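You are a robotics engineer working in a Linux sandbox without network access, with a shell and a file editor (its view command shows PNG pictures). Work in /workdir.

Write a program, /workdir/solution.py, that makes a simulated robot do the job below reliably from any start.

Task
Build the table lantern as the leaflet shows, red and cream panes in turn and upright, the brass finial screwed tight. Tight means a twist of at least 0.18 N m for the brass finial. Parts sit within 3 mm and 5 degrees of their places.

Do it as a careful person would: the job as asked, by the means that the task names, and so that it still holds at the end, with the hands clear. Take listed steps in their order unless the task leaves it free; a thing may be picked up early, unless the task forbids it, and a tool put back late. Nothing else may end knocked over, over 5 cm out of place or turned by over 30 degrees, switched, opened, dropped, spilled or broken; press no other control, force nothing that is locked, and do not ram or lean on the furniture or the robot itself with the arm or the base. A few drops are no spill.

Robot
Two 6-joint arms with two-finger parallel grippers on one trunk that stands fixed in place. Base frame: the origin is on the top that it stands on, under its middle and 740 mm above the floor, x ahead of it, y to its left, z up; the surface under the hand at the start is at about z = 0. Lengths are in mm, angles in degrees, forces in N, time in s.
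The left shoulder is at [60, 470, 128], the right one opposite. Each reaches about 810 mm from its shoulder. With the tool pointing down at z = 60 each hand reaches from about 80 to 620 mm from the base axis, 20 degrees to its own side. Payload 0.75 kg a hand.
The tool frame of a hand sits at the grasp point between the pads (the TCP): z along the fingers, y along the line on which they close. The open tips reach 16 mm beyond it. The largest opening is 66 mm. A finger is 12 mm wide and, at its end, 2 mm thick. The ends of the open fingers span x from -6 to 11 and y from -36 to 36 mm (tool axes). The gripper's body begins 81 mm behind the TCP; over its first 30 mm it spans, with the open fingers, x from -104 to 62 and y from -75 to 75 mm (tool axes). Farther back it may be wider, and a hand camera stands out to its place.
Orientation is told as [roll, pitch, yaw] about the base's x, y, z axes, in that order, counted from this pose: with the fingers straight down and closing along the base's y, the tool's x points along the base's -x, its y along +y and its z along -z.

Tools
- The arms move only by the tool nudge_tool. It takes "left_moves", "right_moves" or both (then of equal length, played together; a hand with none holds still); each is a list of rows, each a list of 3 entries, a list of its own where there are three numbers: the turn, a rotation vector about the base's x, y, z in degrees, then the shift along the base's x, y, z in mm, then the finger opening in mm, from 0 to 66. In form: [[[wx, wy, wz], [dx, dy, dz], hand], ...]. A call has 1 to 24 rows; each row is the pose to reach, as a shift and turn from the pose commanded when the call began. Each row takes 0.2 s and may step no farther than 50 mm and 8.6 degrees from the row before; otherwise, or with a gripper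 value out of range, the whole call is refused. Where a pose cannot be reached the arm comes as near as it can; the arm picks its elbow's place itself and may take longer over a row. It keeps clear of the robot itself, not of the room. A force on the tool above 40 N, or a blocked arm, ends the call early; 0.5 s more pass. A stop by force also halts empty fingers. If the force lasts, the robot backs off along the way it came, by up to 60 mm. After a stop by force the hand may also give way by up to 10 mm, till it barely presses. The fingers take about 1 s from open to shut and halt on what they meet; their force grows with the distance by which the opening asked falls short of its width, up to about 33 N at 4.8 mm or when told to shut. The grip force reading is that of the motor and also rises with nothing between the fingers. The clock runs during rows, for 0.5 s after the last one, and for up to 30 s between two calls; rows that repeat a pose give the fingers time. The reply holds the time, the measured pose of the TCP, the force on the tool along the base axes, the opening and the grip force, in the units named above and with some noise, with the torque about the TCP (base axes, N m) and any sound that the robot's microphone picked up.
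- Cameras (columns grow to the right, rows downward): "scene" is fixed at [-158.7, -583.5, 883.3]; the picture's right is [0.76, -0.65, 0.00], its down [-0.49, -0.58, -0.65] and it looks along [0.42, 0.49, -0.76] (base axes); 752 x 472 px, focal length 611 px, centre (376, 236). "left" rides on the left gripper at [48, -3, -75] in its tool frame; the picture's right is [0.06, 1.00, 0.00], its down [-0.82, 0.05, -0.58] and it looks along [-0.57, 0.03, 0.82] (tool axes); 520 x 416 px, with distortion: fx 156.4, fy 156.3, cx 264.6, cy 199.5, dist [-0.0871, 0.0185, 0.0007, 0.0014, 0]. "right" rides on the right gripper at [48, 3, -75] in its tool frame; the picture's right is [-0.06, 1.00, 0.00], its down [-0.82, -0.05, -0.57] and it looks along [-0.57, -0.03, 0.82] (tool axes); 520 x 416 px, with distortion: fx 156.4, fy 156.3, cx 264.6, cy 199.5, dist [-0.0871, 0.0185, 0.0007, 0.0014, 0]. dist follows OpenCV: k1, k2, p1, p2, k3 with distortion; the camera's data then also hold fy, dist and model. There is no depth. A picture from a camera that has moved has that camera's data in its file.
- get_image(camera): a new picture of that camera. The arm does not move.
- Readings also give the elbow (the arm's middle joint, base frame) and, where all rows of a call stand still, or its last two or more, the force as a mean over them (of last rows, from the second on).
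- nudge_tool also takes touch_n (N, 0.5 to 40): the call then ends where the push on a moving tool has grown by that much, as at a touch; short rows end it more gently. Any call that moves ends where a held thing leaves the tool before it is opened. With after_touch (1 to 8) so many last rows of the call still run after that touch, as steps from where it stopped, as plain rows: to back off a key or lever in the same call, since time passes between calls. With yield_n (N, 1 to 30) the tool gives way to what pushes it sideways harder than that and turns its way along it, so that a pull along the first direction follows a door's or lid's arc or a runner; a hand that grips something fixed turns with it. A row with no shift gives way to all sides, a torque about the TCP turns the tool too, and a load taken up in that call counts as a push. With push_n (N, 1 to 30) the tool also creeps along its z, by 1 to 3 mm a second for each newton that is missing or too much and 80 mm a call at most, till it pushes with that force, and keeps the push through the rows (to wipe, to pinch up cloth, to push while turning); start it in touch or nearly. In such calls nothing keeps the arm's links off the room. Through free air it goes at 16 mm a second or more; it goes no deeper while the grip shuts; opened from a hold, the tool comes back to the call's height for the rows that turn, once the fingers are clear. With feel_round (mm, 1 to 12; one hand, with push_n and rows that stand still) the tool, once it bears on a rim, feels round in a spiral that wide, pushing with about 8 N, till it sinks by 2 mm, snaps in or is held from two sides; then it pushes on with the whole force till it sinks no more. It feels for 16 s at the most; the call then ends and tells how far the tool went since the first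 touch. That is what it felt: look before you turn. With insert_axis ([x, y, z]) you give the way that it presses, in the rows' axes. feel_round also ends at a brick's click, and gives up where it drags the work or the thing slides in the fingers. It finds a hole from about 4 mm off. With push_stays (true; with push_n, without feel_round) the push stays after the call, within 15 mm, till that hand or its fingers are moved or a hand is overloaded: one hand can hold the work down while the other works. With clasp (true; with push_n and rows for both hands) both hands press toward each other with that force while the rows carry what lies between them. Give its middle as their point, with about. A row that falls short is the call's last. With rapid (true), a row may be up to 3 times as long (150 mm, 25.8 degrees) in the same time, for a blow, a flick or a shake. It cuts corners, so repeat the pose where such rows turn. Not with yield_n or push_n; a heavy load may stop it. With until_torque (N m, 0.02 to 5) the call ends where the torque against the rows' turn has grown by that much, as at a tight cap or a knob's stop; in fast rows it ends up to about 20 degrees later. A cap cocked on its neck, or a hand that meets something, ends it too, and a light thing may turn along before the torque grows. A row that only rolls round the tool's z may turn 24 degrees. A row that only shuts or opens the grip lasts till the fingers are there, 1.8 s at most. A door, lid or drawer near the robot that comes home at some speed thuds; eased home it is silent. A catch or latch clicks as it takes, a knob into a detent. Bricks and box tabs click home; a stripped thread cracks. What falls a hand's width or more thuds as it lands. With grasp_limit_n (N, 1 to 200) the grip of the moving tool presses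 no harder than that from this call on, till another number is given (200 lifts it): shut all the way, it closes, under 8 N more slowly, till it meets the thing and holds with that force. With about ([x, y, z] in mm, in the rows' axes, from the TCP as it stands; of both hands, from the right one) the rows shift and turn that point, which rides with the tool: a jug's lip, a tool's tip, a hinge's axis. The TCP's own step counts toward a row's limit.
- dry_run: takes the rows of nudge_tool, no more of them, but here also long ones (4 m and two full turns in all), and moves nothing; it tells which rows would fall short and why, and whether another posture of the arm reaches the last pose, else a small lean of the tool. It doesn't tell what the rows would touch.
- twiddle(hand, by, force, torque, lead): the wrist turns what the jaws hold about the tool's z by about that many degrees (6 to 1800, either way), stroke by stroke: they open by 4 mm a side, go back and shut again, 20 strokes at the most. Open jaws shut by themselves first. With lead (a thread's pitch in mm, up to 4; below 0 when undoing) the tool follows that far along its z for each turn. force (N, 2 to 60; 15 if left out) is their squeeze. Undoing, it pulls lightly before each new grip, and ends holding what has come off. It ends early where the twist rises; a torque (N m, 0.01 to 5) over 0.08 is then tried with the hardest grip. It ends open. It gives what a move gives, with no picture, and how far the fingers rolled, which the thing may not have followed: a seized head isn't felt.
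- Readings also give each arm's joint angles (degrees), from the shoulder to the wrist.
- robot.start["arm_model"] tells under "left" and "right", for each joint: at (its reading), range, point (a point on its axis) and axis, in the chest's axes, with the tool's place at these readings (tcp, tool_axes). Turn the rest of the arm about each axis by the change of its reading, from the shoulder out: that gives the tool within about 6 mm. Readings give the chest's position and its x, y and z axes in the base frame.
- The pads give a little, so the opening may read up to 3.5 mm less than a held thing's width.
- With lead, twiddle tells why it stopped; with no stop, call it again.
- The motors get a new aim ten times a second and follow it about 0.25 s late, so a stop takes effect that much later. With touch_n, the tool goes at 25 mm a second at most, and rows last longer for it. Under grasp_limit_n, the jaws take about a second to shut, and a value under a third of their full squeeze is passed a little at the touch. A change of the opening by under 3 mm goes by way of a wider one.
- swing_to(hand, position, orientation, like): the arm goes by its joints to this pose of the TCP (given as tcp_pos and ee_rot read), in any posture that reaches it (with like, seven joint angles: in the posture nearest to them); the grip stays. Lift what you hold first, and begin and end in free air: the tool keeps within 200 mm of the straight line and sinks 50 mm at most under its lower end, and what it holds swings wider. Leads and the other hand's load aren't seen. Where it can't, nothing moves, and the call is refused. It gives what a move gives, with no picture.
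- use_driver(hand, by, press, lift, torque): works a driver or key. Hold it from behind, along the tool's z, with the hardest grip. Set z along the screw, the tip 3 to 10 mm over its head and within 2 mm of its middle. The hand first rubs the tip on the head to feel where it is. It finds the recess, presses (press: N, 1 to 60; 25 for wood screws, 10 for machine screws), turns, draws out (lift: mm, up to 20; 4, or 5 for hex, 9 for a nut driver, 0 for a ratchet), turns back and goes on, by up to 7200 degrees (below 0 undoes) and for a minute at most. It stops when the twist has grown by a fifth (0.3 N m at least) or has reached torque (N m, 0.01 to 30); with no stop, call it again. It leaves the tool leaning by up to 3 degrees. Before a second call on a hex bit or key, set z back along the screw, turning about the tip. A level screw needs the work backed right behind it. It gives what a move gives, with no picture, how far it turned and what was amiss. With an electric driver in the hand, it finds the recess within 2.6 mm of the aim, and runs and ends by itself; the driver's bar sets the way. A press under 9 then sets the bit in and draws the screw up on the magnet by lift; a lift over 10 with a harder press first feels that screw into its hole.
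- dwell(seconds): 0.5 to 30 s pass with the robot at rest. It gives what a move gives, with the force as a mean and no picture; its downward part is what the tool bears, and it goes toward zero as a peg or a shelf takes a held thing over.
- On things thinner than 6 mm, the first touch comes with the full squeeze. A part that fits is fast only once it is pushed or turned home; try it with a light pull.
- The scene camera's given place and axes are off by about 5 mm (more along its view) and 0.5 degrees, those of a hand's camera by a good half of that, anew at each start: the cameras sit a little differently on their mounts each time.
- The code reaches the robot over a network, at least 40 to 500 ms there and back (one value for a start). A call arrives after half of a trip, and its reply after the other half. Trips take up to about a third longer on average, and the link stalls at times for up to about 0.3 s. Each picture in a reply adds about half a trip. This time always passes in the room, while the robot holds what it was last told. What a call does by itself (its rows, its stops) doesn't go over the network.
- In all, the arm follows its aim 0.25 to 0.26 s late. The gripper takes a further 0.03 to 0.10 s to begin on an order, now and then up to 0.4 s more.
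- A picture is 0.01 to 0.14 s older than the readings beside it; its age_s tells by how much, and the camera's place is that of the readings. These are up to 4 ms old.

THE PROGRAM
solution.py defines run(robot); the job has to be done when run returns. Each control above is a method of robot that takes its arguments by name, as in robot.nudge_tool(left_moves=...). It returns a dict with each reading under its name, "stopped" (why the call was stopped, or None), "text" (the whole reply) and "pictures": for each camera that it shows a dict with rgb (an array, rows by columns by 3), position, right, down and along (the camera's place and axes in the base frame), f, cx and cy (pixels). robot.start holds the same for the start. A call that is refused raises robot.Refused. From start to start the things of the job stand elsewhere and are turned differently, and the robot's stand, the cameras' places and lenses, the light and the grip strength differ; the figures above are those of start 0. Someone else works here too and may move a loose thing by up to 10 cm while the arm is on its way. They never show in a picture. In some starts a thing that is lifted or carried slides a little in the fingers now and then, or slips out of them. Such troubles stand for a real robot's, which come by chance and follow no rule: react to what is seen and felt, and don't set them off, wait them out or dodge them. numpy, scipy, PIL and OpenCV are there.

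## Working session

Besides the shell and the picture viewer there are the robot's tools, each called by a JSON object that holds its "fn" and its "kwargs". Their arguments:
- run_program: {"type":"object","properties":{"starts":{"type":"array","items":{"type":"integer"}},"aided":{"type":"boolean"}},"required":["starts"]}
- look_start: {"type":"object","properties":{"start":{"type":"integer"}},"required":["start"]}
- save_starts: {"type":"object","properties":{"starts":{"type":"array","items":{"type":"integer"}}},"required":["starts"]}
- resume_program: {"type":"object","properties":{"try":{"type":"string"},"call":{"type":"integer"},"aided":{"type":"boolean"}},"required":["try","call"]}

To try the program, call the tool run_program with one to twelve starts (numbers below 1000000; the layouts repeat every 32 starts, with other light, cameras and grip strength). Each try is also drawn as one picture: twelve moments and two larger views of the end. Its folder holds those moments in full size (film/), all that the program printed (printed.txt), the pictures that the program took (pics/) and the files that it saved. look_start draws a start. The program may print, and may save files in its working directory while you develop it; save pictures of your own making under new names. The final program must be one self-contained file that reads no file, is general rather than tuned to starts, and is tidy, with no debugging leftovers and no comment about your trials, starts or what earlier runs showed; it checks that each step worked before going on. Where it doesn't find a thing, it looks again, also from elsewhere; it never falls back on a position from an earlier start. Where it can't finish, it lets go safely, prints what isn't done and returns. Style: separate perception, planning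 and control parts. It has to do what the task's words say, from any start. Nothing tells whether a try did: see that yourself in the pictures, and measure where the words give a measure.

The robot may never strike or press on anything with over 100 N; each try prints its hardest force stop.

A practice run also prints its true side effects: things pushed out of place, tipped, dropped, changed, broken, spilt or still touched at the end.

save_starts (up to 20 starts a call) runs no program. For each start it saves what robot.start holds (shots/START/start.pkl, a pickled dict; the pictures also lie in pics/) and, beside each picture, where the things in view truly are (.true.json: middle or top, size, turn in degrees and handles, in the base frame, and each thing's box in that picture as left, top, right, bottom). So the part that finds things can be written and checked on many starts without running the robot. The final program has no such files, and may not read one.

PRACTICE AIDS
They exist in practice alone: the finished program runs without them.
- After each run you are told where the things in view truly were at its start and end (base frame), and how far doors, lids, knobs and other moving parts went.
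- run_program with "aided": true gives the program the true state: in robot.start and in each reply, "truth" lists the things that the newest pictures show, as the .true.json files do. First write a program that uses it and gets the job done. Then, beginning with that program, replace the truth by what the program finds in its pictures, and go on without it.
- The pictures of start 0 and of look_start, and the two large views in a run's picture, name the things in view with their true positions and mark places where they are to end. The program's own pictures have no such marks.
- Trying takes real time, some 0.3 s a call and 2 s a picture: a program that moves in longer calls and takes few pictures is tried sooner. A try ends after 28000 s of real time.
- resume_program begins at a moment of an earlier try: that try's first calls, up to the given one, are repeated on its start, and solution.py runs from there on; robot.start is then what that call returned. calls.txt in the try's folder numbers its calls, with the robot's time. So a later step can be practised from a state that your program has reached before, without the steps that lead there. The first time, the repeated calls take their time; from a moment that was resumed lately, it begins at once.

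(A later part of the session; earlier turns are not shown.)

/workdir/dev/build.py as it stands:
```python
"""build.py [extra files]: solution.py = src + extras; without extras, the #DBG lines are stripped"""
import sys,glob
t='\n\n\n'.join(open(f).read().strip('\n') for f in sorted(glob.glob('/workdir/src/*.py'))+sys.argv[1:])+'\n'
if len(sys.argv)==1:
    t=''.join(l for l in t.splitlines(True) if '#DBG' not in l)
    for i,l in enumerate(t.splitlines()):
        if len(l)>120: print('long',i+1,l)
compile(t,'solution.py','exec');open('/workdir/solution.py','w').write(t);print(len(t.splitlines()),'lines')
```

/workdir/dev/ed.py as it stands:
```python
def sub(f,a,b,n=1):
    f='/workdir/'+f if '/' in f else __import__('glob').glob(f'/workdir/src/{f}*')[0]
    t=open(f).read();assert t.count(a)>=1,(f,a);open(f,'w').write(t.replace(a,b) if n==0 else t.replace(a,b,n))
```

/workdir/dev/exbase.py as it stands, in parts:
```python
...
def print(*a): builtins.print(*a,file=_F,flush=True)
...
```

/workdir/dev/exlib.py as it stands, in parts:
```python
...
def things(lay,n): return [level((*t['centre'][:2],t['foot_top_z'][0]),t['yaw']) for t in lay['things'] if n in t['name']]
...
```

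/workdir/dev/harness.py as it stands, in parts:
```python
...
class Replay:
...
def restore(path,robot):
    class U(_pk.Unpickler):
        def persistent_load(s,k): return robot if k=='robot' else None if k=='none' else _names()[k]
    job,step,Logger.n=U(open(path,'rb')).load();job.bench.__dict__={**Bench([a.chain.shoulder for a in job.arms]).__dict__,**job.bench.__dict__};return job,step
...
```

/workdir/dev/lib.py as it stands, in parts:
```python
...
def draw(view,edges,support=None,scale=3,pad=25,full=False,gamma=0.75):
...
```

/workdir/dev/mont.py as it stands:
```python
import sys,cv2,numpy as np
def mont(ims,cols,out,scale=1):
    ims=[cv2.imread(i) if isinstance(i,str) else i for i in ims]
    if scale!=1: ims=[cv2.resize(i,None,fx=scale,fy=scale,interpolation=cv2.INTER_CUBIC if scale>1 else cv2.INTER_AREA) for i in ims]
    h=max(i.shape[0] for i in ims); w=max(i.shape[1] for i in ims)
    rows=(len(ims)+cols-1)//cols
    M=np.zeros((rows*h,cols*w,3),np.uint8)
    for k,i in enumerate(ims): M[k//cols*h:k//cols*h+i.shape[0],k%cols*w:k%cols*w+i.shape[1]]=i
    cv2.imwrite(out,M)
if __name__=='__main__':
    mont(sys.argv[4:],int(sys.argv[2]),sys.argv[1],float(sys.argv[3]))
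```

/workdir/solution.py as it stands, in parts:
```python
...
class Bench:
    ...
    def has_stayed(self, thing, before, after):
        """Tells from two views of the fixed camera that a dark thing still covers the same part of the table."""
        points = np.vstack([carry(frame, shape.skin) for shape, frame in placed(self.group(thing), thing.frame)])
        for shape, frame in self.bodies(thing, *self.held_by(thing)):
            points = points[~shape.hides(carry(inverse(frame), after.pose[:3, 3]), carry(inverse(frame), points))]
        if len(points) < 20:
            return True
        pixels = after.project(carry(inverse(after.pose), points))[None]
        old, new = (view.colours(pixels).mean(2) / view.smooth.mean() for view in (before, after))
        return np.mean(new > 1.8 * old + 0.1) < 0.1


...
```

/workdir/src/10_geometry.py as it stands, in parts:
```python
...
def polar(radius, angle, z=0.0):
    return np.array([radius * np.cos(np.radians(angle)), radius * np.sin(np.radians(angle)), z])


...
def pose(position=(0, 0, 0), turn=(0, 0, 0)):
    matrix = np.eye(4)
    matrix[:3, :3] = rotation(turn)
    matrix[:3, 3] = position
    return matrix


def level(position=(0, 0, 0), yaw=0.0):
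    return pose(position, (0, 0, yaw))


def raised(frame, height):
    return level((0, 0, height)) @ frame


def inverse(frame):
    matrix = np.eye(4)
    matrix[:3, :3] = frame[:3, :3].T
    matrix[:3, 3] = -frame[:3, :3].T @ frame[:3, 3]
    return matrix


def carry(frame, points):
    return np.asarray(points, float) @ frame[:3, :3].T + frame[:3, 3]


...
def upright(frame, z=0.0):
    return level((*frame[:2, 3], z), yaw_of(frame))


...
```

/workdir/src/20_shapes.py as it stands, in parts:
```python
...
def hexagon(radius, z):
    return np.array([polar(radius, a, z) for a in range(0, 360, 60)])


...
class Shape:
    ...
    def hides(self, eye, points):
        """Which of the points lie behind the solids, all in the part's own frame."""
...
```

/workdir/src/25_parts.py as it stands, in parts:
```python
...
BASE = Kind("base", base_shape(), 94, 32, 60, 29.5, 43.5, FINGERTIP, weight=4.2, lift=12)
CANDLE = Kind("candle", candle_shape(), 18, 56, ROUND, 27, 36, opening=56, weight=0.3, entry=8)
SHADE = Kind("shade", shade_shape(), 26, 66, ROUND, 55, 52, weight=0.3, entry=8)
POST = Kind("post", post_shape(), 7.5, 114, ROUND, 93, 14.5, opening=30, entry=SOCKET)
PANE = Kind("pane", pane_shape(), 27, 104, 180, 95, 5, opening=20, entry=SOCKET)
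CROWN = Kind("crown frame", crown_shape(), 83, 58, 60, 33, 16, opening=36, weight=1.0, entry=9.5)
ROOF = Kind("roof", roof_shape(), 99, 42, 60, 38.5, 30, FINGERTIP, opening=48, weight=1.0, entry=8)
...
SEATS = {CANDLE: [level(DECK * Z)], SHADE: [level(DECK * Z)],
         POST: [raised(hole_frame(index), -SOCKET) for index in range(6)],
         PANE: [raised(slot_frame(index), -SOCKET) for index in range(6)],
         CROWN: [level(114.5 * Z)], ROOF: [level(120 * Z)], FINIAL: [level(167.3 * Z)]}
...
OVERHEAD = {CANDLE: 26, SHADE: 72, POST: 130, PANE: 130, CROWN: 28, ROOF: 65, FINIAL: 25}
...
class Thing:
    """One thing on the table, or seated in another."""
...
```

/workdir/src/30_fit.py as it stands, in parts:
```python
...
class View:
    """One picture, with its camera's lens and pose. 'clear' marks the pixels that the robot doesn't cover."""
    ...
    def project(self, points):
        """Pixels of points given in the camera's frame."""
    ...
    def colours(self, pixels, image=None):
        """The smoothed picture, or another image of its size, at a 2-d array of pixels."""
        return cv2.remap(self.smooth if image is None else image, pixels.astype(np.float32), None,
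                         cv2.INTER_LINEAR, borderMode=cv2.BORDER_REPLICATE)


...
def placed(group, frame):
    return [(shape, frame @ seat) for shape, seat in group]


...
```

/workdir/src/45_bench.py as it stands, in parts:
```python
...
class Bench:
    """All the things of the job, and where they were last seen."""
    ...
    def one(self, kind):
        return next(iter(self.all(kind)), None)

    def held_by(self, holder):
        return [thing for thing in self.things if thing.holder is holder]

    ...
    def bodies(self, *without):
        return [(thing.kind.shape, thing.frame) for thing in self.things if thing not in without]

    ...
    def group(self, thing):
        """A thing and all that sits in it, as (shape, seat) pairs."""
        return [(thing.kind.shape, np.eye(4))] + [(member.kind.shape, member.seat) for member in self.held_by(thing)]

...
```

```bash
cd /workdir; cat dev/lib.py | head -70; ls dev; cat runs/029_start175/pics/592_scene.json; ls runs/028_start192 | head -20
```

```text
import os
os.environ['OPENBLAS_NUM_THREADS']='1'
import glob,pickle,sys,json,time
for _f in sorted(glob.glob('/workdir/src/*.py')): exec(compile(open(_f).read(),_f,'exec'))
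sys.path.insert(0,'/workdir/dev')
from mont import mont
np.set_printoptions(precision=2,suppress=True,linewidth=200)
def draw(view,edges,support=None,scale=3,pad=25,full=False,gamma=0.75):
    im=(255*(view.rgb/255)**gamma).astype('u1')[...,::-1]
    P=edges.pixels if hasattr(edges,'pixels') else edges
    if full or len(P)==0: lo=np.zeros(2,int);hi=np.array(im.shape[1::-1])
    else: lo=np.maximum(P.min(0)-pad,0).astype(int);hi=(P.max(0)+pad).astype(int)
    im=im[lo[1]:hi[1],lo[0]:hi[0]]
    if scale>20: scale=scale/max(im.shape[:2])
    im=cv2.resize(im,None,fx=scale,fy=scale,interpolation=cv2.INTER_CUBIC)
    for i,p in enumerate(P):
        c=(0,255,0) if support is None or support[i]>0.3 else (255,80,255)
        cv2.circle(im,tuple(np.rint(((p-lo+.5)*scale-.5)*16).astype(int)),16,c,-1,cv2.LINE_AA,4)
    return im
def read_pose(r,h):
    a=r[h+'_ee_rot'];return level(r[h+'_tcp_pos'],a[2])@pose(turn=(0,a[1],0))@pose(turn=(a[0],0,0))@FINGERS_DOWN
def expics(run):
    L=pickle.load(open(f'/workdir/runs/{run}/log.pkl','rb'));out=[]
    for n,a,r,c in L:
        if 'left_tcp_pos' in r: last=r
        if n=='get_image': out.append((a['camera'],r['pictures'][a['camera']],last))
    return out
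def calib(make,p0,free,items,reach=(3,2,1.5,1.5),sp=3.):
    """items: [view,frame]; joint fit of geometry and poses"""
    p=dict(p0)
    for rc in reach:
        H=np.eye(len(free))/sp**2*0.1;g=np.zeros(len(free));sh=make(**p);alt=[make(**{**p,k:p[k]+.02}) for k in free]
        for it in items:
            v,T=it[:2]
            f=Fit(v,lambda x:[(sh,T@pose(x[3:],x[:3]))],[10]*3+[20]*3,reaches=(rc,rc));it[1]=T=f.bodies[0][1]
            e=f.edges;gap,cl=e.search(rc);eye=inverse(T)[:3,3]
            if any(len(a.samples(eye))!=len(e.kept) for a in alt): continue
            A=np.column_stack([((v.project(carry(T,a.samples(eye)[e.kept,:3]))-e.pixels)*e.normals).sum(1)/.02 for a in alt])
            B=np.column_stack([e.moved([(sh,T@pose(x[3:],x[:3]))])/.02 for x in np.eye(6)*.02])
            w=np.sqrt(cl/(1+(gap/(rc/2))**2)**1.5);A=A*w[:,None];B=B*w[:,None];y=gap*w
            P=B@np.linalg.inv(B.T@B+np.eye(6)*1e-3)@B.T;A=A-P@A;H+=A.T@A;g+=A.T@y
        d=np.linalg.solve(H,g)
        for k,x in zip(free,d): p[k]+=x
    print({k:(round(float(p[k]),2),round(float(s),2)) for k,s in zip(free,np.sqrt(np.diag(np.linalg.inv(H))))})
    return p
exec(open('/workdir/dev/harness.py').read())
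def shots(run,name=None):
    R=Replay(run);out=[]
    for n,i,h,P,clear,W,tool in pickle.load(open(R.d+'/shots.pkl','rb')):
        if name in(None,n):
            v=View(R.get(i)['pictures'][h]);v.pose=P;v.clear=clear;v.tool=tool;v.name=n;v.n=i;out.append((v,W))
    return out
def crop(v,W,r,top,size=320,gamma=.7):
    P=v.project(carry(inverse(v.pose)@W,np.vstack([hexagon(r,top[0]),hexagon(r,top[1])])));c=(P.min(0)+P.max(0))/2;s=(P.max(0)-P.min(0)).max()+16
    k=size/s;return cv2.warpAffine((255*(v.rgb/255)**gamma).astype('u1')[...,::-1],np.array([[-k,0,size/2+k*c[0]],[0,-k,size/2+k*c[1]]]),(size,size),flags=cv2.INTER_CUBIC)
if os.path.exists('/workdir/v/a.png'): os.remove('/workdir/v/a.png')
def cr(R,n,x0,y0,x1,y1,h=520):
    p=next(iter(R.get(n)['pictures'].values()))['rgb'];im=(255*(p/255)**.7).astype('u1')[y0:y1,x0:x1,::-1];k=h/(y1-y0);return cv2.resize(im,None,fx=k,fy=k,interpolation=cv2.INTER_CUBIC)
def job_at(R,n=1e9):
    ks=sorted(int(f[2:-4]) for f in os.listdir(R.d) if f.startswith('ck'));k=max([k for k in ks if k<=n] or ks[:1]);return restore(f'{R.d}/ck{k}.pkl',None)[0]
def view_at(R,job,n):
    h,p=next(iter(R.get(n)['pictures'].items()));v=View(p);a=job.arms[h=='right']
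    a._read(next(l[2] for l in R.L[n::-1] if 'left_width' in l[2]));return a._place(v)
def survey(run,cal=True):
    R=Replay(run);job=job_at(R,0);V=[]
    for a in job.arms:
        if not cal: a.calibration.errors[:]=0
    for n,h,q in pickle.load(open(R.d+'/survey.pkl','rb')):
        a=job.arms[h=='right'];v=View(R.get(n)['pictures'][h]);a.calibration.mask_fingers(v,66);v.pose=a.calibration.camera(q);v.n=n;V.append(v)
    n=0
bases.pkl
big.py
build.py
cal1.pkl
cal1.py
cal2.pkl
cal2.py
cal3.py
cal4.py
cal5.py
cal6.py
clean_024.py
clean_029.py
e.py
ed.py
end.py
ex10.py
ex11.py
ex12.py
ex13.py
ex14.py
ex15.py
ex16.py
ex8.py
ex9.py
exbase.py
exlib.py
fing.pkl
fing.py
force.py
geo.py
geo2.py
harness.py
inch.py
inch2.py
inch3.py
j10.py
j2.py
j3.py
j4.py
j5.py
j6.py
j7.py
j8.py
j9.py
joints.py
kin.py
lag.py
lay.pkl
lay.py
lean.py
lean2.py
lean3.py
lib.py
main.py
map.py
mont.py
moved.py
path.py
plot.py
resume.txt
selfc.py
show.py
side.py
simplan.py
slid.py
slips.py
slips2.py
stack.py
stats.py
susp.py
t.py
t1.py
t2.py
t3.py
t4.py
t5.py
tfind.py
tq.py
tq2.py
tq3.py
tri.sh
tw.py
unused.py
{"position": [-250.5, -408.6, 775.7], "right": [0.7632, -0.6462, 0.0], "down": [-0.4828, -0.5703, -0.6646], "along": [0.4294, 0.5072, -0.7472], "f": 538.7, "cx": 376.0, "cy": 236.0, "age_s": 0.072}calls.txt
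ck100.pkl
ck125.pkl
ck152.pkl
ck178.pkl
ck204.pkl
ck228.pkl
ck256.pkl
ck283.pkl
ck313.pkl
ck338.pkl
ck363.pkl
ck389.pkl
ck420.pkl
ck449.pkl
ck48.pkl
ck485.pkl
ck504.pkl
ck535.pkl
ck564.pkl
```

```bash
cd /workdir; cat dev/moved.py | head -40; cat > dev/t.py <<'E'
from lib import *
def view(d,n):
    p=json.load(open(f'{d}/pics/{n}_scene.json'));p['rgb']=cv2.imread(f'{d}/pics/{n}_scene.png')[...,::-1];v=View(p);v.rgb=p['rgb'];return v
d='/workdir/runs/029_start175'
b=Bench([]);base=Thing(BASE,level((187,-15,0),8.2));b.things=[base]
for k in (CANDLE,SHADE,POST,PANE,CROWN):
    b.things+=[Thing(k,s,base) for s in SEATS[k]]
b.things.append(Thing(ROOF,raised(base.frame,185)))
ims=[]
for m,n in((577,592),(727,741)):
    before,after=view(d,m),view(d,n)
    points = np.vstack([carry(frame, shape.skin) for shape, frame in placed(b.group(base), base.frame)])
    for shape, frame in b.bodies(base, *b.held_by(base)):
        points = points[~shape.hides(carry(inverse(frame), after.pose[:3, 3]), carry(inverse(frame), points))]
    pixels = after.project(carry(inverse(after.pose), points))[None]
    old, new = (v.colours(pixels).mean(2) / v.smooth.mean() for v in (before, after))
    bad=(new > 1.8 * old + 0.1)[0];print(len(bad),bad.mean())
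    ims.append(draw(after,pixels[0],~bad,600))
mont(ims,2,'/workdir/v/a.png')
E
cd dev && python t.py
```

```text
"""things that changed place while not in the fingers"""
from lib import *
for run in sys.argv[1:]:
    R=Replay(run);P={}
    for n,(name,k,r) in enumerate(R.L):
        if 'left_width' in r: last=r
        for t in r.get('truth') or []:
            if t['name'].split()[-1] in('post','pane'): continue
            c=np.array(t['centre']);d=min(norm(c-last[h+'_tcp_pos']) for h in('left','right'))
            if t['name'] in P and norm(c-P[t['name']][1])>6 and min(d,P[t['name']][2])>70: print(run,t['name'],P[t['name']][:2],n,c,round(d))
            P[t['name']]=(n,c,d)
783 0.022988505747126436
783 0.021711366538952746
```

View /workdir/v/a.png

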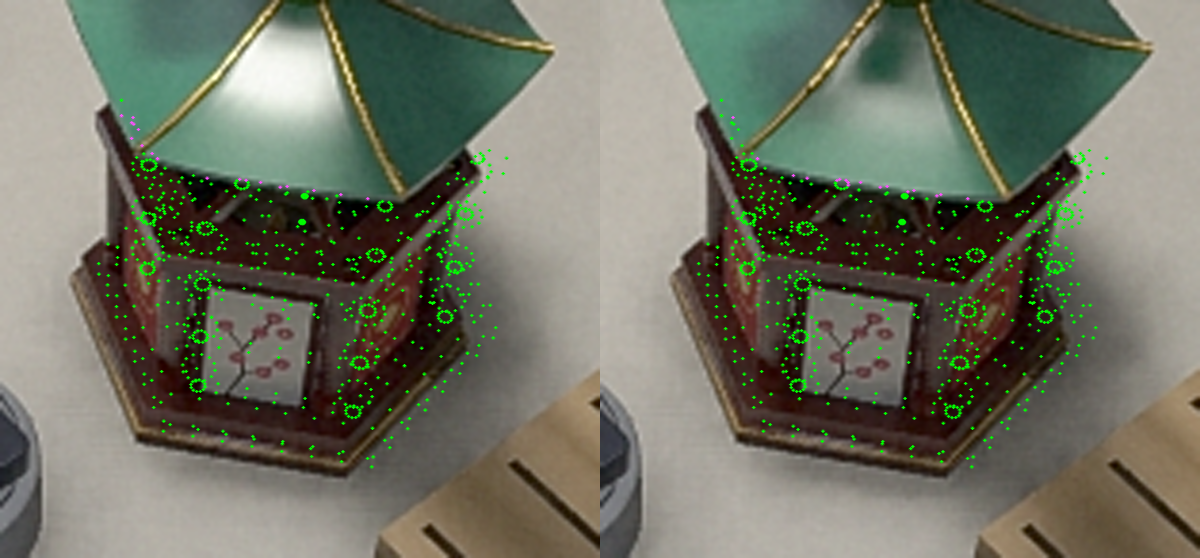

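```bash
cd /workdir; cat > dev/t.py <<'E'
from lib import *
rng=np.random.default_rng(0)
def view(d,n):
    p=json.load(open(f'{d}/pics/{n}_scene.json'));p['rgb']=cv2.imread(f'{d}/pics/{n}_scene.png')[...,::-1];v=View(p);v.rgb=p['rgb'];return v
def bench(frame,cover):
    b=Bench([]);base=Thing(BASE,frame);b.things=[base]
    for k in (CANDLE,SHADE,POST,PANE,CROWN)[:4+(cover is ROOF)]:
        b.things+=[Thing(k,s,base) for s in SEATS[k]]
    b.things.append(Thing(cover,raised(frame@SEATS[cover][0],OVERHEAD[cover])));return b,base
def share(b,base,before,after,margin,top):
    points = np.vstack([carry(frame, shape.skin) for shape, frame in placed(b.group(base), base.frame)])
    points=points[points[:,2]<top]
    for shape, frame in b.bodies(base, *b.held_by(base)):
        for aside in ([np.zeros(3),*hexagon(margin,0)] if margin else [np.zeros(3)]):
            points = points[~shape.hides(carry(inverse(frame), after.pose[:3, 3]), carry(inverse(frame), points+aside))]
    pixels = after.project(carry(inverse(after.pose), points))[None]
    old, new = (v.colours(pixels).mean(2) / v.smooth.mean() for v in (before, after))
    return (new > 1.8 * old + 0.1).mean(),len(points)
if __name__=='__main__':
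  d='/workdir/runs/029_start175';A,B=view(d,577),view(d,592)
  for margin,top in((0,999),(30,999),(40,999),(30,70),(0,70),(0,40)):
    out=[]
    for e in (5,10,15,20,25):
        out.append(max(share(*bench(level(np.array((187,-15,0))+polar(e,a),8.2),ROOF),A,B,margin,top)[0] for a in range(0,360,45)))
    b,base=bench(level((187,-15,0),8.2),ROOF);det=[]
    for m in (10,20,30,50,100):
        s=[]
        for a in range(0,360,45):
            px=np.diff(B.project(carry(inverse(B.pose),np.array([(187,-15,40),np.array((187,-15,40))+polar(m,a)]))),axis=0)[0]
            C=view(d,577);C.smooth=cv2.warpAffine(C.smooth,np.c_[np.eye(2),px],C.smooth.shape[1::-1],borderMode=cv2.BORDER_REPLICATE)
            s.append(share(b,base,A,C,margin,top)[0])
        det.append(min(s))
    print(margin,top,share(b,base,A,B,margin,top)[1],'false',np.array(out),'moved',np.array(det))
E
cd dev && python t.py
```

```text
0 999 783 false [0.08 0.12 0.14 0.18 0.19] moved [0.02 0.09 0.13 0.16 0.37]
30 999 544 false [0.   0.   0.   0.   0.03] moved [0.02 0.11 0.15 0.15 0.23]
40 999 461 false [0. 0. 0. 0. 0.] moved [0.02 0.13 0.18 0.18 0.2 ]
30 70 407 false [0.   0.   0.   0.   0.02] moved [0.01 0.13 0.19 0.2  0.29]
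0 70 506 false [0.07 0.1  0.12 0.17 0.18] moved [0.02 0.11 0.16 0.18 0.39]
0 40 333 false [0.08 0.13 0.15 0.17 0.18] moved [0.03 0.17 0.23 0.25 0.38]
```

```bash
cd /workdir/dev; cat > t1.py <<'E'
from t import *
rows=[]
for d in sorted(glob.glob('/workdir/runs/02[0-8]_*')):
    cks=sorted(int(f[2:-4]) for f in os.listdir(d) if f.startswith('ck'))
    if not cks or not os.path.isdir(d+'/pics'): continue
    try: job=restore(f'{d}/ck{cks[-1]}.pkl',None)[0];R=Replay(d.split('/')[-1])
    except Exception as e: continue
    S=[View(r['pictures']['scene']) for n,k,r in [(l[0],l[1],R.get(i) if l[0]=='get_image' and l[1].get('camera')=='scene' else None) for i,l in enumerate(R.L)] if r]
    if len(S)<4 or job.bench.one(ROOF).holder is not job.bench.one(BASE): continue
    f=upright(job.bench.one(BASE).frame);o=[]
    for cover,(A,B) in ((CROWN,S[-4:-2]),(ROOF,S[-2:])):
        b,base=bench(f,cover)
        o+=[share(b,base,A,B,0,999)[0],*share(b,base,A,B,35,999)]
    rows.append(o);print(d[14:],len(S),np.array(o))
E
python t1.py 2>&1 | tail -70
```

```text
020_start111 4 [  0.01   0.   223.     0.     0.   267.  ]
020_start117 4 [  0.     0.   709.     0.01   0.   976.  ]
020_start120 4 [  0.04   0.   490.     0.03   0.   779.  ]
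020_start121 4 [  0.   0. 378.   0.   0. 486.]
020_start122 4 [  0.   0. 264.   0.   0. 328.]
020_start124 4 [  0.01   0.   118.     0.     0.   110.  ]
020_start125 4 [  0.02   0.   450.     0.     0.   693.  ]
020_start126 4 [  0.   0. 599.   0.   0. 887.]
Traceback (most recent call last):
  File "/workdir/dev/t1.py", line 13, in <module>
    o+=[share(b,base,A,B,0,999)[0],*share(b,base,A,B,35,999)]
                                    ~~~~~^^^^^^^^^^^^^^^^^^^
  File "/workdir/dev/t.py", line 17, in share
    old, new = (v.colours(pixels).mean(2) / v.smooth.mean() for v in (before, after))
    ^^^^^^^^
  File "/workdir/dev/t.py", line 17, in <genexpr>
    old, new = (v.colours(pixels).mean(2) / v.smooth.mean() for v in (before, after))
                ~~~~~~~~~^^^^^^^^
  File "/workdir/src/30_fit.py", line 44, in colours
    return cv2.remap(self.smooth if image is None else image, pixels.astype(np.float32), None,
           ~~~~~~~~~^^^^^^^^^^^^^^^^^^^^^^^^^^^^^^^^^^^^^^^^^^^^^^^^^^^^^^^^^^^^^^^^^^^^^^^^^^
cv2.error: OpenCV(4.12.0) /io/opencv/modules/imgproc/src/imgwarp.cpp:1703: error: (-215:Assertion failed) !_map1.empty() in function 'remap'
```

```bash
cd /workdir/dev; sed -i 's/^    pixels = after.project(carry(inverse(after.pose), points))\[None\]/    if not len(points): return 0,0\n&/' t.py; sed -i 's/o+=.*/o+=[*share(b,base,A,B,0,999),*share(b,base,A,B,25,999),*share(b,base,A,B,35,999)]/; s/print(d\[14:\],len(S),np.array(o))/print(d[14:],len(S),*[round(float(x),2) if x<1 else x for x in o])/' t1.py; python t1.py 2>&1 | tail -70
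```

```text
020_start111 4 0.01 553 0.0 281 0.0 223 0.0 580 0.0 323 0.0 267
020_start117 4 0.0 901 0.0 768 0.0 709 0.01 1072 0.0 988 0.0 976
020_start120 4 0.04 787 0.0 548 0.0 490 0.03 943 0.0 826 0.0 779
020_start121 4 0.0 648 0.0 430 0.0 378 0.0 757 0.0 599 0.0 486
020_start122 4 0.0 540 0.0 336 0.0 264 0.0 613 0.0 398 0.0 328
020_start124 4 0.01 422 0.0 197 0.0 118 0.0 433 0.0 193 0.0 110
020_start125 4 0.02 740 0.0 510 0.0 450 0.0 904 0.0 752 0.0 693
020_start126 4 0.0 824 0.0 670 0.0 599 0.0 990 0.0 931 0.0 887
020_start127 4 0.0 251 0.0 33 0.0 16 0.03 107 0.0 16 0.0 0.0
020_start128 4 0.03 848 0.0 664 0.0 598 0.02 994 0.0 926 0.0 889
021_start123 4 0.0 840 0.0 604 0.0 541 0.0 973 0.0 892 0.0 837
021_start129 4 0.0 864 0.0 709 0.0 642 0.0 1019 0.0 961 0.0 928
021_start130 4 0.01 503 0.0 243 0.0 187 0.01 493 0.0 260 0.0 203
021_start131 4 0.0 846 0.0 688 0.0 628 0.0 999 0.0 942 0.0 910
021_start132 4 0.0 650 0.0 437 0.0 389 0.0 786 0.0 612 0.0 525
021_start133 4 0.06 680 0.03 449 0.03 413 0.07 848 0.0 634 0.0 578
021_start134 4 0.0 685 0.0 468 0.0 418 0.0 847 0.0 663 0.0 609
021_start135 7 0.0 666 0.0 456 0.0 407 0.0 811 0.0 636 0.0 556
021_start136 4 0.01 868 0.0 726 0.0 671 0.0 1031 0.0 974 0.0 957
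021_start137 4 0.08 174 0.0 16 0.0 0.0 0.03 60 0.0 0.0 0.0 0.0
022_start138 4 0.0 580 0.0 373 0.0 309 0.0 667 0.0 477 0.0 395
022_start139 4 0.05 619 0.0 423 0.0 349 0.05 757 0.0 568 0.0 470
022_start140 4 0.0 867 0.0 722 0.0 658 0.01 1046 0.0 976 0.0 945
022_start141 4 0.0 589 0.0 381 0.0 313 0.0 698 0.0 487 0.0 414
022_start142 4 0.04 675 0.0 472 0.0 425 0.01 862 0.0 691 0.0 602
022_start143 5 0.0 744 0.0 542 0.0 503 0.01 926 0.0 808 0.0 740
022_start144 4 0.0 584 0.0 356 0.0 281 0.0 645 0.0 443 0.0 377
022_start146 5 0.08 706 0.0 476 0.0 438 0.02 883 0.0 708 0.0 636
022_start147 4 0.0 899 0.0 741 0.0 683 0.0 1061 0.0 968 0.0 949
023_start145 4 0.0 901 0.0 726 0.0 685 0.0 1059 0.0 967 0.0 949
023_start148 4 0.0 806 0.0 595 0.0 543 0.0 974 0.0 892 0.0 844
023_start149 4 0.0 757 0.0 552 0.0 519 0.0 942 0.0 834 0.0 796
023_start150 4 0.01 520 0.0 313 0.0 250 0.02 600 0.0 383 0.0 314
023_start151 4 0.0 477 0.0 288 0.0 230 0.03 559 0.04 334 0.05 269
023_start152 4 0.01 820 0.0 569 0.0 505 0.0 968 0.0 846 0.0 806
023_start153 4 0.04 595 0.0 394 0.0 321 0.01 726 0.0 512 0.0 432
023_start154 4 0.01 677 0.0 466 0.0 419 0.01 840 0.0 662 0.0 561
023_start165 4 0.0 901 0.0 742 0.0 684 0.0 1057 0.0 958 0.0 946
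023_start166 4 0.01 637 0.0 427 0.0 385 0.0 769 0.0 600 0.0 507
028_start160 4 0.01 817 0.0 585 0.0 527 0.0 960 0.0 876 0.0 816
028_start166 4 0.04 642 0.0 435 0.0 391 0.01 781 0.0 612 0.0 529
028_start172 4 0.01 678 0.0 452 0.0 412 0.0 844 0.0 658 0.0 567
028_start174 4 0.04 628 0.0 417 0.0 346 0.0 721 0.0 531 0.0 444
028_start178 5 0.01 567 0.0 371 0.0 297 0.0 675 0.0 459 0.0 397
028_start179 4 0.0 887 0.0 707 0.0 666 0.0 1043 0.0 951 0.0 934
028_start183 4 0.08 583 0.0 388 0.0 304 0.05 699 0.01 488 0.0 415
028_start184 4 0.0 542 0.0 344 0.0 285 0.0 649 0.0 429 0.0 357
028_start192 5 0.21 616 0.1 415 0.1 344 0.0 732 0.0 546 0.0 452
028_start224 4 0.04 667 0.0 454 0.0 410 0.03 829 0.01 646 0.02 561
```

```bash
cd /workdir; cat > dev/e.py <<'E'
from ed import *
sub('45_', '''        """Tells from two views of the fixed camera that a dark thing still covers the same part of the table."""
''', '''        """Tells from two views of the fixed camera that a dark thing still covers the same part of the table.

        That camera's pose is known only roughly, so all that is hidden or nearly hidden is left out.
        """
''')
sub('45_', '''        for shape, frame in self.bodies(thing, *self.held_by(thing)):
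            points = points[~shape.hides(carry(inverse(frame), after.pose[:3, 3]), carry(inverse(frame), points))]
''', '''        for shape, frame in self.bodies(thing, *self.held_by(thing)):
            eye = carry(inverse(frame), after.pose[:3, 3])
            for aside in (np.zeros(3), *hexagon(25, 0)):
                points = points[~shape.hides(eye, carry(inverse(frame), points + aside))]
''')
E
cd dev && python e.py; cd ..; python dev/build.py; diff solution.py dev/clean_029.py; grep -l "fallen out" runs/*/printed.txt; grep -h "^Stopped" runs/01[5-9]*/printed.txt runs/02*/printed.txt | sort | uniq -c; ls -d runs/01[5-9]* runs/02* | wc -l; grep "left the fingers" runs/*/printed.txt | cut -c1-150 | head -30
```

```text
1993 lines
829,832c829
<         """Tells from two views of the fixed camera that a dark thing still covers the same part of the table.
< 
<         That camera's pose is known only roughly, so all that is hidden or nearly hidden is left out.
<         """
---
>         """Tells from two views of the fixed camera that a dark thing still covers the same part of the table."""
835,837c832
<             eye = carry(inverse(frame), after.pose[:3, 3])
<             for aside in (np.zeros(3), *hexagon(25, 0)):
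<                 points = points[~shape.hides(eye, carry(inverse(frame), points + aside))]
---
>             points = points[~shape.hides(carry(inverse(frame), after.pose[:3, 3]), carry(inverse(frame), points))]
      1 Stopped, because not found on the table: roof.
      1 Stopped, because the base is not where it was.
      2 Stopped, because the left arm stopped short: out of reach.
      1 Stopped, because the post is not where it was.
      1 Stopped, because the right arm stopped short: stopped in row 10 (right hand): the arm was blocked; the commanded pose is now the measured one.
101
```

{"fn": "run_program", "kwargs": {"starts": [180,181,182,185,186,187,188,189,190,207]}}

```text
start 180: the program ran to its end; ended at 1194 s after 653 calls; force stops 0; side effects: none; picture: runs/030_start180/film.png
truly, at the start (base frame, mm): battery candle middle [223.0, 392.0, 28.0], turned -102.0 degrees; amber shade middle [519.0, -32.0, 33.0], turned -55.0 degrees; lantern post middle [132.0, 288.0, 63.0], turned 74.0 degrees; red pane middle [184.0, -173.0, 58.0], turned -72.0 degrees; lantern post middle [120.0, 244.0, 63.0], turned 74.0 degrees; cream pane middle [206.0, -240.0, 58.0], turned -72.0 degrees; lantern post middle [107.0, 201.0, 63.0], turned 74.0 degrees; red pane middle [233.0, -157.0, 58.0], turned -72.0 degrees; lantern post middle [180.0, 274.0, 63.0], turned 74.0 degrees; cream pane middle [256.0, -223.0, 58.0], turned -72.0 degrees; lantern post middle [168.0, 231.0, 63.0], turned 74.0 degrees; red pane middle [283.0, -140.0, 58.0], turned -72.0 degrees; lantern post middle [155.0, 188.0, 63.0], turned 74.0 degrees; cream pane middle [305.0, -207.0, 58.0], turned -72.0 degrees; crown frame middle [397.0, 296.0, 29.0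], turned -104.0 degrees; green roof middle [466.0, -202.0, 21.0], turned -99.0 degrees
truly, at the end (base frame, mm): lantern post middle [260.0, -66.0, 67.0], turned 40.0 degrees; lantern post middle [190.0, -78.0, 67.0], turned 119.0 degrees; cream pane middle [204.0, 46.0, 62.0], turned -170.0 degrees; lantern post middle [169.0, 41.0, 67.0], turned 99.0 degrees; red pane middle [225.0, -72.0, 62.0], turned -170.0 degrees; lantern post middle [283.0, 0.0, 67.0], turned 23.0 degrees; cream pane middle [271.0, -33.0, 62.0], turned -110.0 degrees; lantern post middle [145.0, -25.0, 67.0], turned 53.0 degrees; red pane middle [157.0, 8.0, 62.0], turned -110.0 degrees; lantern post middle [238.0, 53.0, 67.0], turned 29.0 degrees; green roof middle [214.0, -12.0, 141.0], turned -110.0 degrees; brass finial middle [215.0, -12.0, 181.0], turned 136.0 degrees; post rack middle [143.0, 240.0, 10.0], turned -106.0 degrees; pane rack middle [243.0, -191.0, 10.0], turned -72.0 degrees
The lantern is built.

start 181: the program ran to its end; ended at 1441 s after 723 calls; force stops 0; side effects: none; picture: runs/030_start181/film.png
truly, at the start (base frame, mm): battery candle middle [61.0, 120.0, 28.0], turned -94.0 degrees; amber shade middle [419.0, -25.0, 33.0], turned 136.0 degrees; lantern post middle [111.0, 325.0, 63.0], turned 115.0 degrees; red pane middle [94.0, -198.0, 58.0], turned -70.0 degrees; lantern post middle [130.0, 284.0, 63.0], turned 115.0 degrees; cream pane middle [118.0, -263.0, 58.0], turned -70.0 degrees; lantern post middle [149.0, 243.0, 63.0], turned 115.0 degrees; red pane middle [143.0, -180.0, 58.0], turned -70.0 degrees; lantern post middle [156.0, 346.0, 63.0], turned 115.0 degrees; cream pane middle [167.0, -246.0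, 58.0], turned -70.0 degrees; lantern post middle [175.0, 305.0, 63.0], turned 115.0 degrees; red pane middle [191.0, -162.0, 58.0], turned -70.0 degrees; lantern post middle [194.0, 264.0, 63.0], turned 115.0 degrees; cream pane middle [216.0, -228.0, 58.0], turned -70.0 degrees; crown frame middle [371.0, 295.0, 29.0], turned -36.0 degrees; green roof middle [401.0, -184.0, 21.0], turned -88.0 degrees
truly, at the end (base frame, mm): lantern post middle [243.0, -61.0, 67.0], turned 110.0 degrees; red pane middle [187.0, 52.0, 62.0], turned -170.0 degrees; lantern post middle [129.0, -20.0, 67.0], turned 115.0 degrees; lantern post middle [174.0, -74.0, 67.0], turned 96.0 degrees; red pane middle [254.0, -28.0, 62.0], turned -109.0 degrees; lantern post middle [266.0, 6.0, 67.0], turned 60.0 degrees; cream pane middle [208.0, -65.0, 62.0], turned -169.0 degrees; lantern post middle [152.0, 46.0, 67.0], turned 131.0 degrees; lantern post middle [221.0, 59.0, 67.0], turned 43.0 degrees; cream pane middle [140.0, 13.0, 62.0], turned -109.0 degrees; green roof middle [198.0, -8.0, 141.0], turned -49.0 degrees; brass finial middle [197.0, -7.0, 181.0], turned -40.0 degrees; post rack middle [153.0, 295.0, 10.0], turned -65.0 degrees; pane rack middle [155.0, -213.0, 10.0], turned -70.0 degrees
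The lantern is built.

start 182: the program ran to its end; ended at 1166 s after 626 calls; force stops 0; side effects: none; picture: runs/030_start182/film.png
truly, at the start (base frame, mm): battery candle middle [93.0, 174.0, 28.0], turned -47.0 degrees; amber shade middle [420.0, 82.0, 33.0], turned -87.0 degrees; lantern post middle [237.0, 419.0, 63.0], turned 71.0 degrees; red pane middle [94.0, -190.0, 58.0], turned -87.0 degrees; lantern post middle [222.0, 376.0, 63.0], turned 71.0 degrees; cream pane middle [98.0, -260.0, 58.0], turned -87.0 degrees; lantern post middle [208.0, 334.0, 63.0], turned 71.0 degrees; red pane middle [146.0, -187.0, 58.0], turned -87.0 degrees; lantern post middle [284.0, 403.0, 63.0], turned 71.0 degrees; cream pane middle [150.0, -257.0, 58.0], turned -87.0 degrees; lantern post middle [270.0, 360.0, 63.0], turned 71.0 degrees; red pane middle [198.0, -185.0, 58.0], turned -87.0 degrees; lantern post middle [255.0, 317.0, 63.0], turned 71.0 degrees; cream pane middle [202.0, -255.0, 58.0], turned -87.0 degrees; crown frame middle [447.0, 289.0, 29.0], turned -85.0 degrees; green roof middle [407.0, -187.0, 21.0], turned -85.0 degrees
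truly, at the end (base frame, mm): lantern post middle [249.0, -74.0, 67.0], turned 10.0 degrees; red pane middle [148.0, 1.0, 62.0], turned -110.0 degrees; lantern post middle [274.0, -9.0, 67.0], turned 132.0 degrees; cream pane middle [261.0, -41.0, 62.0], turned -110.0 degrees; red pane middle [249.0, 17.0, 62.0], turned -50.0 degrees; lantern post middle [180.0, -86.0, 67.0], turned 10.0 degrees; cream pane middle [158.0, -60.0, 62.0], turned -50.0 degrees; lantern post middle [135.0, -32.0, 67.0], turned 55.0 degrees; red pane middle [215.0, -80.0, 62.0], turned -170.0 degrees; lantern post middle [229.0, 45.0, 67.0], turned 21.0 degrees; crown frame middle [205.0, -20.0, 144.0], turned -110.0 degrees; green roof middle [201.0, -21.0, 155.0], turned -52.0 degrees; brass finial middle [261.0, 219.0, 19.0], turned 117.0 degrees; post rack middle [244.0, 369.0, 10.0], turned -109.0 degrees; pane rack middle [148.0, -223.0, 10.0], turned -87.0 degrees
Stopped, because the base does not stand anywhere on the table.
Not done. finial: 0 of 1 in place; finial: not felt to be tight.

start 185: the program ran to its end; ended at 1179 s after 646 calls; force stops 0; side effects: none; picture: runs/030_start185/film.png
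truly, at the start (base frame, mm): battery candle middle [337.0, 148.0, 28.0], turned 178.0 degrees; amber shade middle [-62.0, -246.0, 33.0], turned -170.0 degrees; lantern post middle [76.0, 321.0, 63.0], turned 75.0 degrees; red pane middle [141.0, -176.0, 58.0], turned -93.0 degrees; lantern post middle [64.0, 277.0, 63.0], turned 75.0 degrees; cream pane middle [137.0, -246.0, 58.0], turned -93.0 degrees; lantern post middle [53.0, 234.0, 63.0], turned 75.0 degrees; red pane middle [193.0, -179.0, 58.0], turned -93.0 degrees; lantern post middle [124.0, 308.0, 63.0], turned 75.0 degrees; cream pane middle [189.0, -249.0, 58.0], turned -93.0 degrees; red pane middle [245.0, -182.0, 58.0], turned -93.0 degrees; cream pane middle [241.0, -252.0, 58.0], turned -93.0 degrees; crown frame middle [366.0, 352.0, 29.0], turned 162.0 degrees; green roof middle [375.0, -190.0, 21.0], turned -90.0 degrees; pane rack middle [191.0, -214.0, 10.0], turned -93.0 degrees; lantern base middle [205.0, 20.0, 16.0], turned -90.0 degrees
truly, at the end (base frame, mm): lantern post middle [255.0, -75.0, 67.0], turned 59.0 degrees; red pane middle [265.0, -42.0, 62.0], turned -110.0 degrees; cream pane middle [221.0, -82.0, 62.0], turned -170.0 degrees; lantern post middle [186.0, -88.0, 67.0], turned 82.0 degrees; red pane middle [164.0, -61.0, 62.0], turned -50.0 degrees; lantern post middle [141.0, -34.0, 67.0], turned 11.0 degrees; cream pane middle [153.0, -2.0, 62.0], turned -110.0 degrees; lantern post middle [165.0, 32.0, 67.0], turned 126.0 degrees; lantern post middle [279.0, -10.0, 67.0], turned 103.0 degrees; green roof middle [210.0, -22.0, 141.0], turned -111.0 degrees; brass finial middle [210.0, -22.0, 181.0], turned -62.0 degrees; pane rack middle [191.0, -214.0, 10.0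], turned -93.0 degrees; post rack middle [89.0, 274.0, 10.0], turned -105.0 degrees
The lantern is built.

start 186: the program ran to its end; ended at 1304 s after 721 calls; force stops 0; side effects: none; picture: runs/030_start186/film.png
truly, at the start (base frame, mm): battery candle middle [68.0, 256.0, 28.0], turned 15.0 degrees; amber shade middle [499.0, -41.0, 33.0], turned 132.0 degrees; lantern post middle [258.0, 342.0, 63.0], turned 76.0 degrees; red pane middle [149.0, -140.0, 58.0], turned -120.0 degrees; lantern post middle [247.0, 298.0, 63.0], turned 76.0 degrees; cream pane middle [114.0, -201.0, 58.0], turned -120.0 degrees; lantern post middle [236.0, 255.0, 63.0], turned 76.0 degrees; red pane middle [194.0, -166.0, 58.0], turned -120.0 degrees; lantern post middle [306.0, 330.0, 63.0], turned 76.0 degrees; cream pane middle [159.0, -227.0, 58.0], turned -120.0 degrees; lantern post middle [295.0, 287.0, 63.0], turned 76.0 degrees; red pane middle [239.0, -192.0, 58.0], turned -120.0 degrees; lantern post middle [285.0, 243.0, 63.0], turned 76.0 degrees; cream pane middle [204.0, -253.0, 58.0], turned -120.0 degrees; crown frame middle [441.0, 294.0, 29.0], turned 101.0 degrees; green roof middle [453.0, -250.0, 21.0], turned -74.0 degrees
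truly, at the end (base frame, mm): lantern post middle [287.0, -74.0, 67.0], turned 53.0 degrees; red pane middle [252.0, -79.0, 62.0], turned -168.0 degrees; lantern post middle [218.0, -88.0, 67.0], turned 76.0 degrees; cream pane middle [296.0, -40.0, 62.0], turned -108.0 degrees; red pane middle [183.0, -3.0, 62.0], turned -109.0 degrees; lantern post middle [309.0, -8.0, 67.0], turned 76.0 degrees; cream pane middle [195.0, -62.0, 62.0], turned -48.0 degrees; lantern post middle [172.0, -36.0, 67.0], turned 53.0 degrees; green roof middle [241.0, -22.0, 141.0], turned -49.0 degrees; brass finial middle [240.0, -22.0, 181.0], turned -135.0 degrees; post rack middle [268.0, 295.0, 10.0], turned -104.0 degrees; pane rack middle [176.0, -199.0, 10.0], turned -119.0 degrees
The lantern is built.

start 187: the program ran to its end; ended at 1114 s after 634 calls; force stops 0; side effects: none; picture: runs/030_start187/film.png
truly, at the start (base frame, mm): battery candle middle [417.0, 312.0, 28.0], turned 164.0 degrees; amber shade middle [229.0, -231.0, 33.0], turned 137.0 degrees; lantern post middle [206.0, 418.0, 63.0], turned 109.0 degrees; red pane middle [133.0, -64.0, 58.0], turned -61.0 degrees; lantern post middle [221.0, 376.0, 63.0], turned 109.0 degrees; cream pane middle [167.0, -125.0, 58.0], turned -61.0 degrees; lantern post middle [235.0, 333.0, 63.0], turned 109.0 degrees; red pane middle [178.0, -38.0, 58.0], turned -61.0 degrees; lantern post middle [253.0, 434.0, 63.0], turned 109.0 degrees; cream pane middle [213.0, -99.0, 58.0], turned -61.0 degrees; lantern post middle [268.0, 392.0, 63.0], turned 109.0 degrees; red pane middle [224.0, -13.0, 58.0], turned -61.0 degrees; lantern post middle [282.0, 349.0, 63.0], turned 109.0 degrees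; cream pane middle [258.0, -74.0, 58.0], turned -61.0 degrees; crown frame middle [455.0, 500.0, 29.0], turned -151.0 degrees; green roof middle [484.0, -65.0, 21.0], turned -92.0 degrees
truly, at the end (base frame, mm): lantern post middle [305.0, 100.0, 67.0], turned 56.0 degrees; red pane middle [274.0, 117.0, 62.0], turned -30.0 degrees; lantern post middle [245.0, 205.0, 67.0], turned 114.0 degrees; cream pane middle [244.0, 170.0, 62.0], turned -90.0 degrees; lantern post middle [244.0, 135.0, 67.0], turned 33.0 degrees; cream pane middle [335.0, 117.0, 62.0], turned 30.0 degrees; green roof middle [306.0, 170.0, 141.0], turned -90.0 degrees; brass finial middle [305.0, 170.0, 181.0], turned -87.0 degrees; post rack middle [242.0, 385.0, 10.0], turned -71.0 degrees; lantern base middle [305.0, 170.0, 16.0], turned -90.0 degrees
The lantern is built.

start 188: the program ran to its end; ended at 1240 s after 712 calls; force stops 0; side effects: none; picture: runs/030_start188/film.png
truly, at the start (base frame, mm): battery candle middle [428.0, 49.0, 28.0], turned -90.0 degrees; amber shade middle [156.0, 36.0, 33.0], turned -99.0 degrees; lantern post middle [194.0, 362.0, 63.0], turned 72.0 degrees; red pane middle [155.0, -209.0, 58.0], turned -59.0 degrees; lantern post middle [180.0, 319.0, 63.0], turned 72.0 degrees; cream pane middle [191.0, -269.0, 58.0], turned -59.0 degrees; lantern post middle [166.0, 277.0, 63.0], turned 72.0 degrees; red pane middle [200.0, -182.0, 58.0], turned -59.0 degrees; lantern post middle [242.0, 346.0, 63.0], turned 72.0 degrees; cream pane middle [236.0, -242.0, 58.0], turned -59.0 degrees; lantern post middle [228.0, 304.0, 63.0], turned 72.0 degrees; red pane middle [244.0, -155.0, 58.0], turned -59.0 degrees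; lantern post middle [213.0, 261.0, 63.0], turned 72.0 degrees; cream pane middle [280.0, -215.0, 58.0], turned -59.0 degrees; crown frame middle [360.0, 518.0, 29.0], turned -88.0 degrees; green roof middle [423.0, -95.0, 21.0], turned -88.0 degrees
truly, at the end (base frame, mm): lantern post middle [180.0, -75.0, 67.0], turned 6.0 degrees; lantern post middle [273.0, 3.0, 67.0], turned 124.0 degrees; cream pane middle [261.0, -30.0, 62.0], turned -110.0 degrees; lantern post middle [135.0, -22.0, 67.0], turned 95.0 degrees; red pane middle [214.0, -67.0, 62.0], turned -170.0 degrees; lantern post middle [249.0, -63.0, 67.0], turned 23.0 degrees; cream pane middle [158.0, -49.0, 62.0], turned -50.0 degrees; green roof middle [204.0, -9.0, 141.0], turned -51.0 degrees; brass finial middle [204.0, -9.0, 181.0], turned -117.0 degrees; post rack middle [203.0, 312.0, 10.0], turned -108.0 degrees; pane rack middle [218.0, -212.0, 10.0], turned -59.0 degrees
The lantern is built.

start 189: the program ran to its end; ended at 1160 s after 670 calls; force stops 0; side effects: none; picture: runs/030_start189/film.png
truly, at the start (base frame, mm): battery candle middle [137.0, 276.0, 28.0], turned 113.0 degrees; amber shade middle [78.0, 83.0, 33.0], turned -8.0 degrees; lantern post middle [241.0, 397.0, 63.0], turned 91.0 degrees; red pane middle [124.0, -126.0, 58.0], turned -114.0 degrees; lantern post middle [242.0, 352.0, 63.0], turned 91.0 degrees; cream pane middle [95.0, -190.0, 58.0], turned -114.0 degrees; lantern post middle [243.0, 307.0, 63.0], turned 91.0 degrees; red pane middle [171.0, -148.0, 58.0], turned -114.0 degrees; lantern post middle [291.0, 398.0, 63.0], turned 91.0 degrees; cream pane middle [142.0, -211.0, 58.0], turned -114.0 degrees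; lantern post middle [292.0, 353.0, 63.0], turned 91.0 degrees; red pane middle [218.0, -169.0, 58.0], turned -114.0 degrees; lantern post middle [293.0, 308.0, 63.0], turned 91.0 degrees; cream pane middle [190.0, -233.0, 58.0], turned -114.0 degrees; crown frame middle [411.0, 379.0, 29.0], turned 85.0 degrees; green roof middle [367.0, -108.0, 21.0], turned -98.0 degrees
truly, at the end (base frame, mm): lantern post middle [225.0, -30.0, 67.0], turned 37.0 degrees; red pane middle [237.0, 96.0, 62.0], turned -21.0 degrees; cream pane middle [193.0, -17.0, 62.0], turned -21.0 degrees; lantern post middle [204.0, 109.0, 67.0], turned 51.0 degrees; red pane middle [251.0, -6.0, 62.0], turned -141.0 degrees; lantern post middle [280.0, 14.0, 67.0], turned 37.0 degrees; lantern post middle [150.0, 65.0, 67.0], turned 83.0 degrees; lantern post middle [269.0, 83.0, 67.0], turned 110.0 degrees; cream pane middle [177.0, 87.0, 62.0], turned -141.0 degrees; green roof middle [215.0, 39.0, 141.0], turned -81.0 degrees; brass finial middle [215.0, 39.0, 181.0], turned 62.0 degrees; post rack middle [266.0, 353.0, 10.0], turned -89.0 degrees; pane rack middle [157.0, -180.0, 10.0], turned -114.0 degrees; leaflet middle [603.0, 155.0, 133.0], turned -90.0 degrees
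The lantern is built.

start 190: the program ran to its end; ended at 1202 s after 650 calls; force stops 0; side effects: none; picture: runs/030_start190/film.png
truly, at the start (base frame, mm): battery candle middle [163.0, 158.0, 28.0], turned -163.0 degrees; amber shade middle [481.0, 132.0, 33.0], turned 67.0 degrees; lantern post middle [209.0, 408.0, 63.0], turned 67.0 degrees; red pane middle [154.0, -145.0, 58.0], turned -88.0 degrees; lantern post middle [192.0, 366.0, 63.0], turned 67.0 degrees; cream pane middle [156.0, -215.0, 58.0], turned -88.0 degrees; lantern post middle [174.0, 325.0, 63.0], turned 67.0 degrees; red pane middle [206.0, -143.0, 58.0], turned -88.0 degrees; lantern post middle [255.0, 388.0, 63.0], turned 67.0 degrees; cream pane middle [208.0, -213.0, 58.0], turned -88.0 degrees; lantern post middle [237.0, 347.0, 63.0], turned 67.0 degrees; red pane middle [258.0, -141.0, 58.0], turned -88.0 degrees; lantern post middle [219.0, 305.0, 63.0], turned 67.0 degrees; cream pane middle [260.0, -211.0, 58.0], turned -88.0 degrees; crown frame middle [462.0, 343.0, 29.0], turned 62.0 degrees; green roof middle [421.0, -172.0, 21.0], turned 56.0 degrees
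truly, at the end (base frame, mm): lantern post middle [276.0, 10.0, 67.0], turned -2.0 degrees; lantern post middle [240.0, -50.0, 67.0], turned 3.0 degrees; lantern post middle [136.0, 12.0, 67.0], turned 105.0 degrees; red pane middle [205.0, -47.0, 62.0], turned 179.0 degrees; cream pane middle [258.0, -20.0, 62.0], turned -121.0 degrees; lantern post middle [170.0, -49.0, 67.0], turned 15.0 degrees; cream pane middle [153.0, -19.0, 62.0], turned -61.0 degrees; green roof middle [206.0, 10.0, 141.0], turned 58.0 degrees; brass finial middle [206.0, 11.0, 181.0], turned 160.0 degrees; post rack middle [212.0, 360.0, 10.0], turned -114.0 degrees; pane rack middle [207.0, -178.0, 10.0], turned -88.0 degrees
The lantern is built.

start 207: the program ran to its end; ended at 276 s after 116 calls; force stops 0; side effects: none; picture: runs/030_start207/film.png
truly, at the start (base frame, mm): battery candle middle [337.0, 218.0, 28.0], turned 153.0 degrees; amber shade middle [42.0, -223.0, 33.0], turned -41.0 degrees; lantern post middle [77.0, 292.0, 63.0], turned 122.0 degrees; red pane middle [151.0, -176.0, 58.0], turned -91.0 degrees; lantern post middle [101.0, 253.0, 63.0], turned 122.0 degrees; cream pane middle [150.0, -246.0, 58.0], turned -91.0 degrees; lantern post middle [125.0, 215.0, 63.0], turned 122.0 degrees; red pane middle [203.0, -178.0, 58.0], turned -91.0 degrees; lantern post middle [119.0, 318.0, 63.0], turned 122.0 degrees; cream pane middle [202.0, -248.0, 58.0], turned -91.0 degrees; lantern post middle [143.0, 280.0, 63.0], turned 122.0 degrees; red pane middle [255.0, -179.0, 58.0], turned -91.0 degrees; lantern post middle [167.0, 242.0, 63.0], turned 122.0 degrees; cream pane middle [254.0, -249.0, 58.0], turned -91.0 degrees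; crown frame middle [297.0, 340.0, 29.0], turned -179.0 degrees; green roof middle [375.0, -140.0, 21.0], turned -90.0 degrees
truly, at the end (base frame, mm): battery candle middle [337.0, 218.0, 28.0], turned 153.0 degrees; amber shade middle [42.0, -223.0, 33.0], turned -41.0 degrees; lantern post middle [77.0, 292.0, 63.0], turned 122.0 degrees; red pane middle [151.0, -176.0, 58.0], turned -91.0 degrees; lantern post middle [101.0, 253.0, 63.0], turned 122.0 degrees; cream pane middle [150.0, -246.0, 58.0], turned -91.0 degrees; lantern post middle [125.0, 215.0, 63.0], turned 122.0 degrees; red pane middle [203.0, -178.0, 58.0], turned -91.0 degrees; lantern post middle [119.0, 318.0, 63.0], turned 122.0 degrees; cream pane middle [202.0, -248.0, 58.0], turned -91.0 degrees; lantern post middle [143.0, 280.0, 63.0], turned 122.0 degrees; red pane middle [255.0, -179.0, 58.0], turned -91.0 degrees; lantern post middle [167.0, 242.0, 63.0], turned 122.0 degrees; cream pane middle [254.0, -249.0, 58.0], turned -91.0 degrees; crown frame middle [297.0, 340.0, 29.0], turned -179.0 degrees; green roof middle [375.0, -140.0, 21.0], turned -90.0 degrees
Stopped, because not found on the table: shade.
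Not done. candle: 0 of 1 in place; shade: 0 of 1 in place; post: 0 of 6 in place; pane: 0 of 6 in place; crown frame: 0 of 1 in place; roof: 0 of 1 in place; finial: 0 of 1 in place; finial: not felt to be tight.
```

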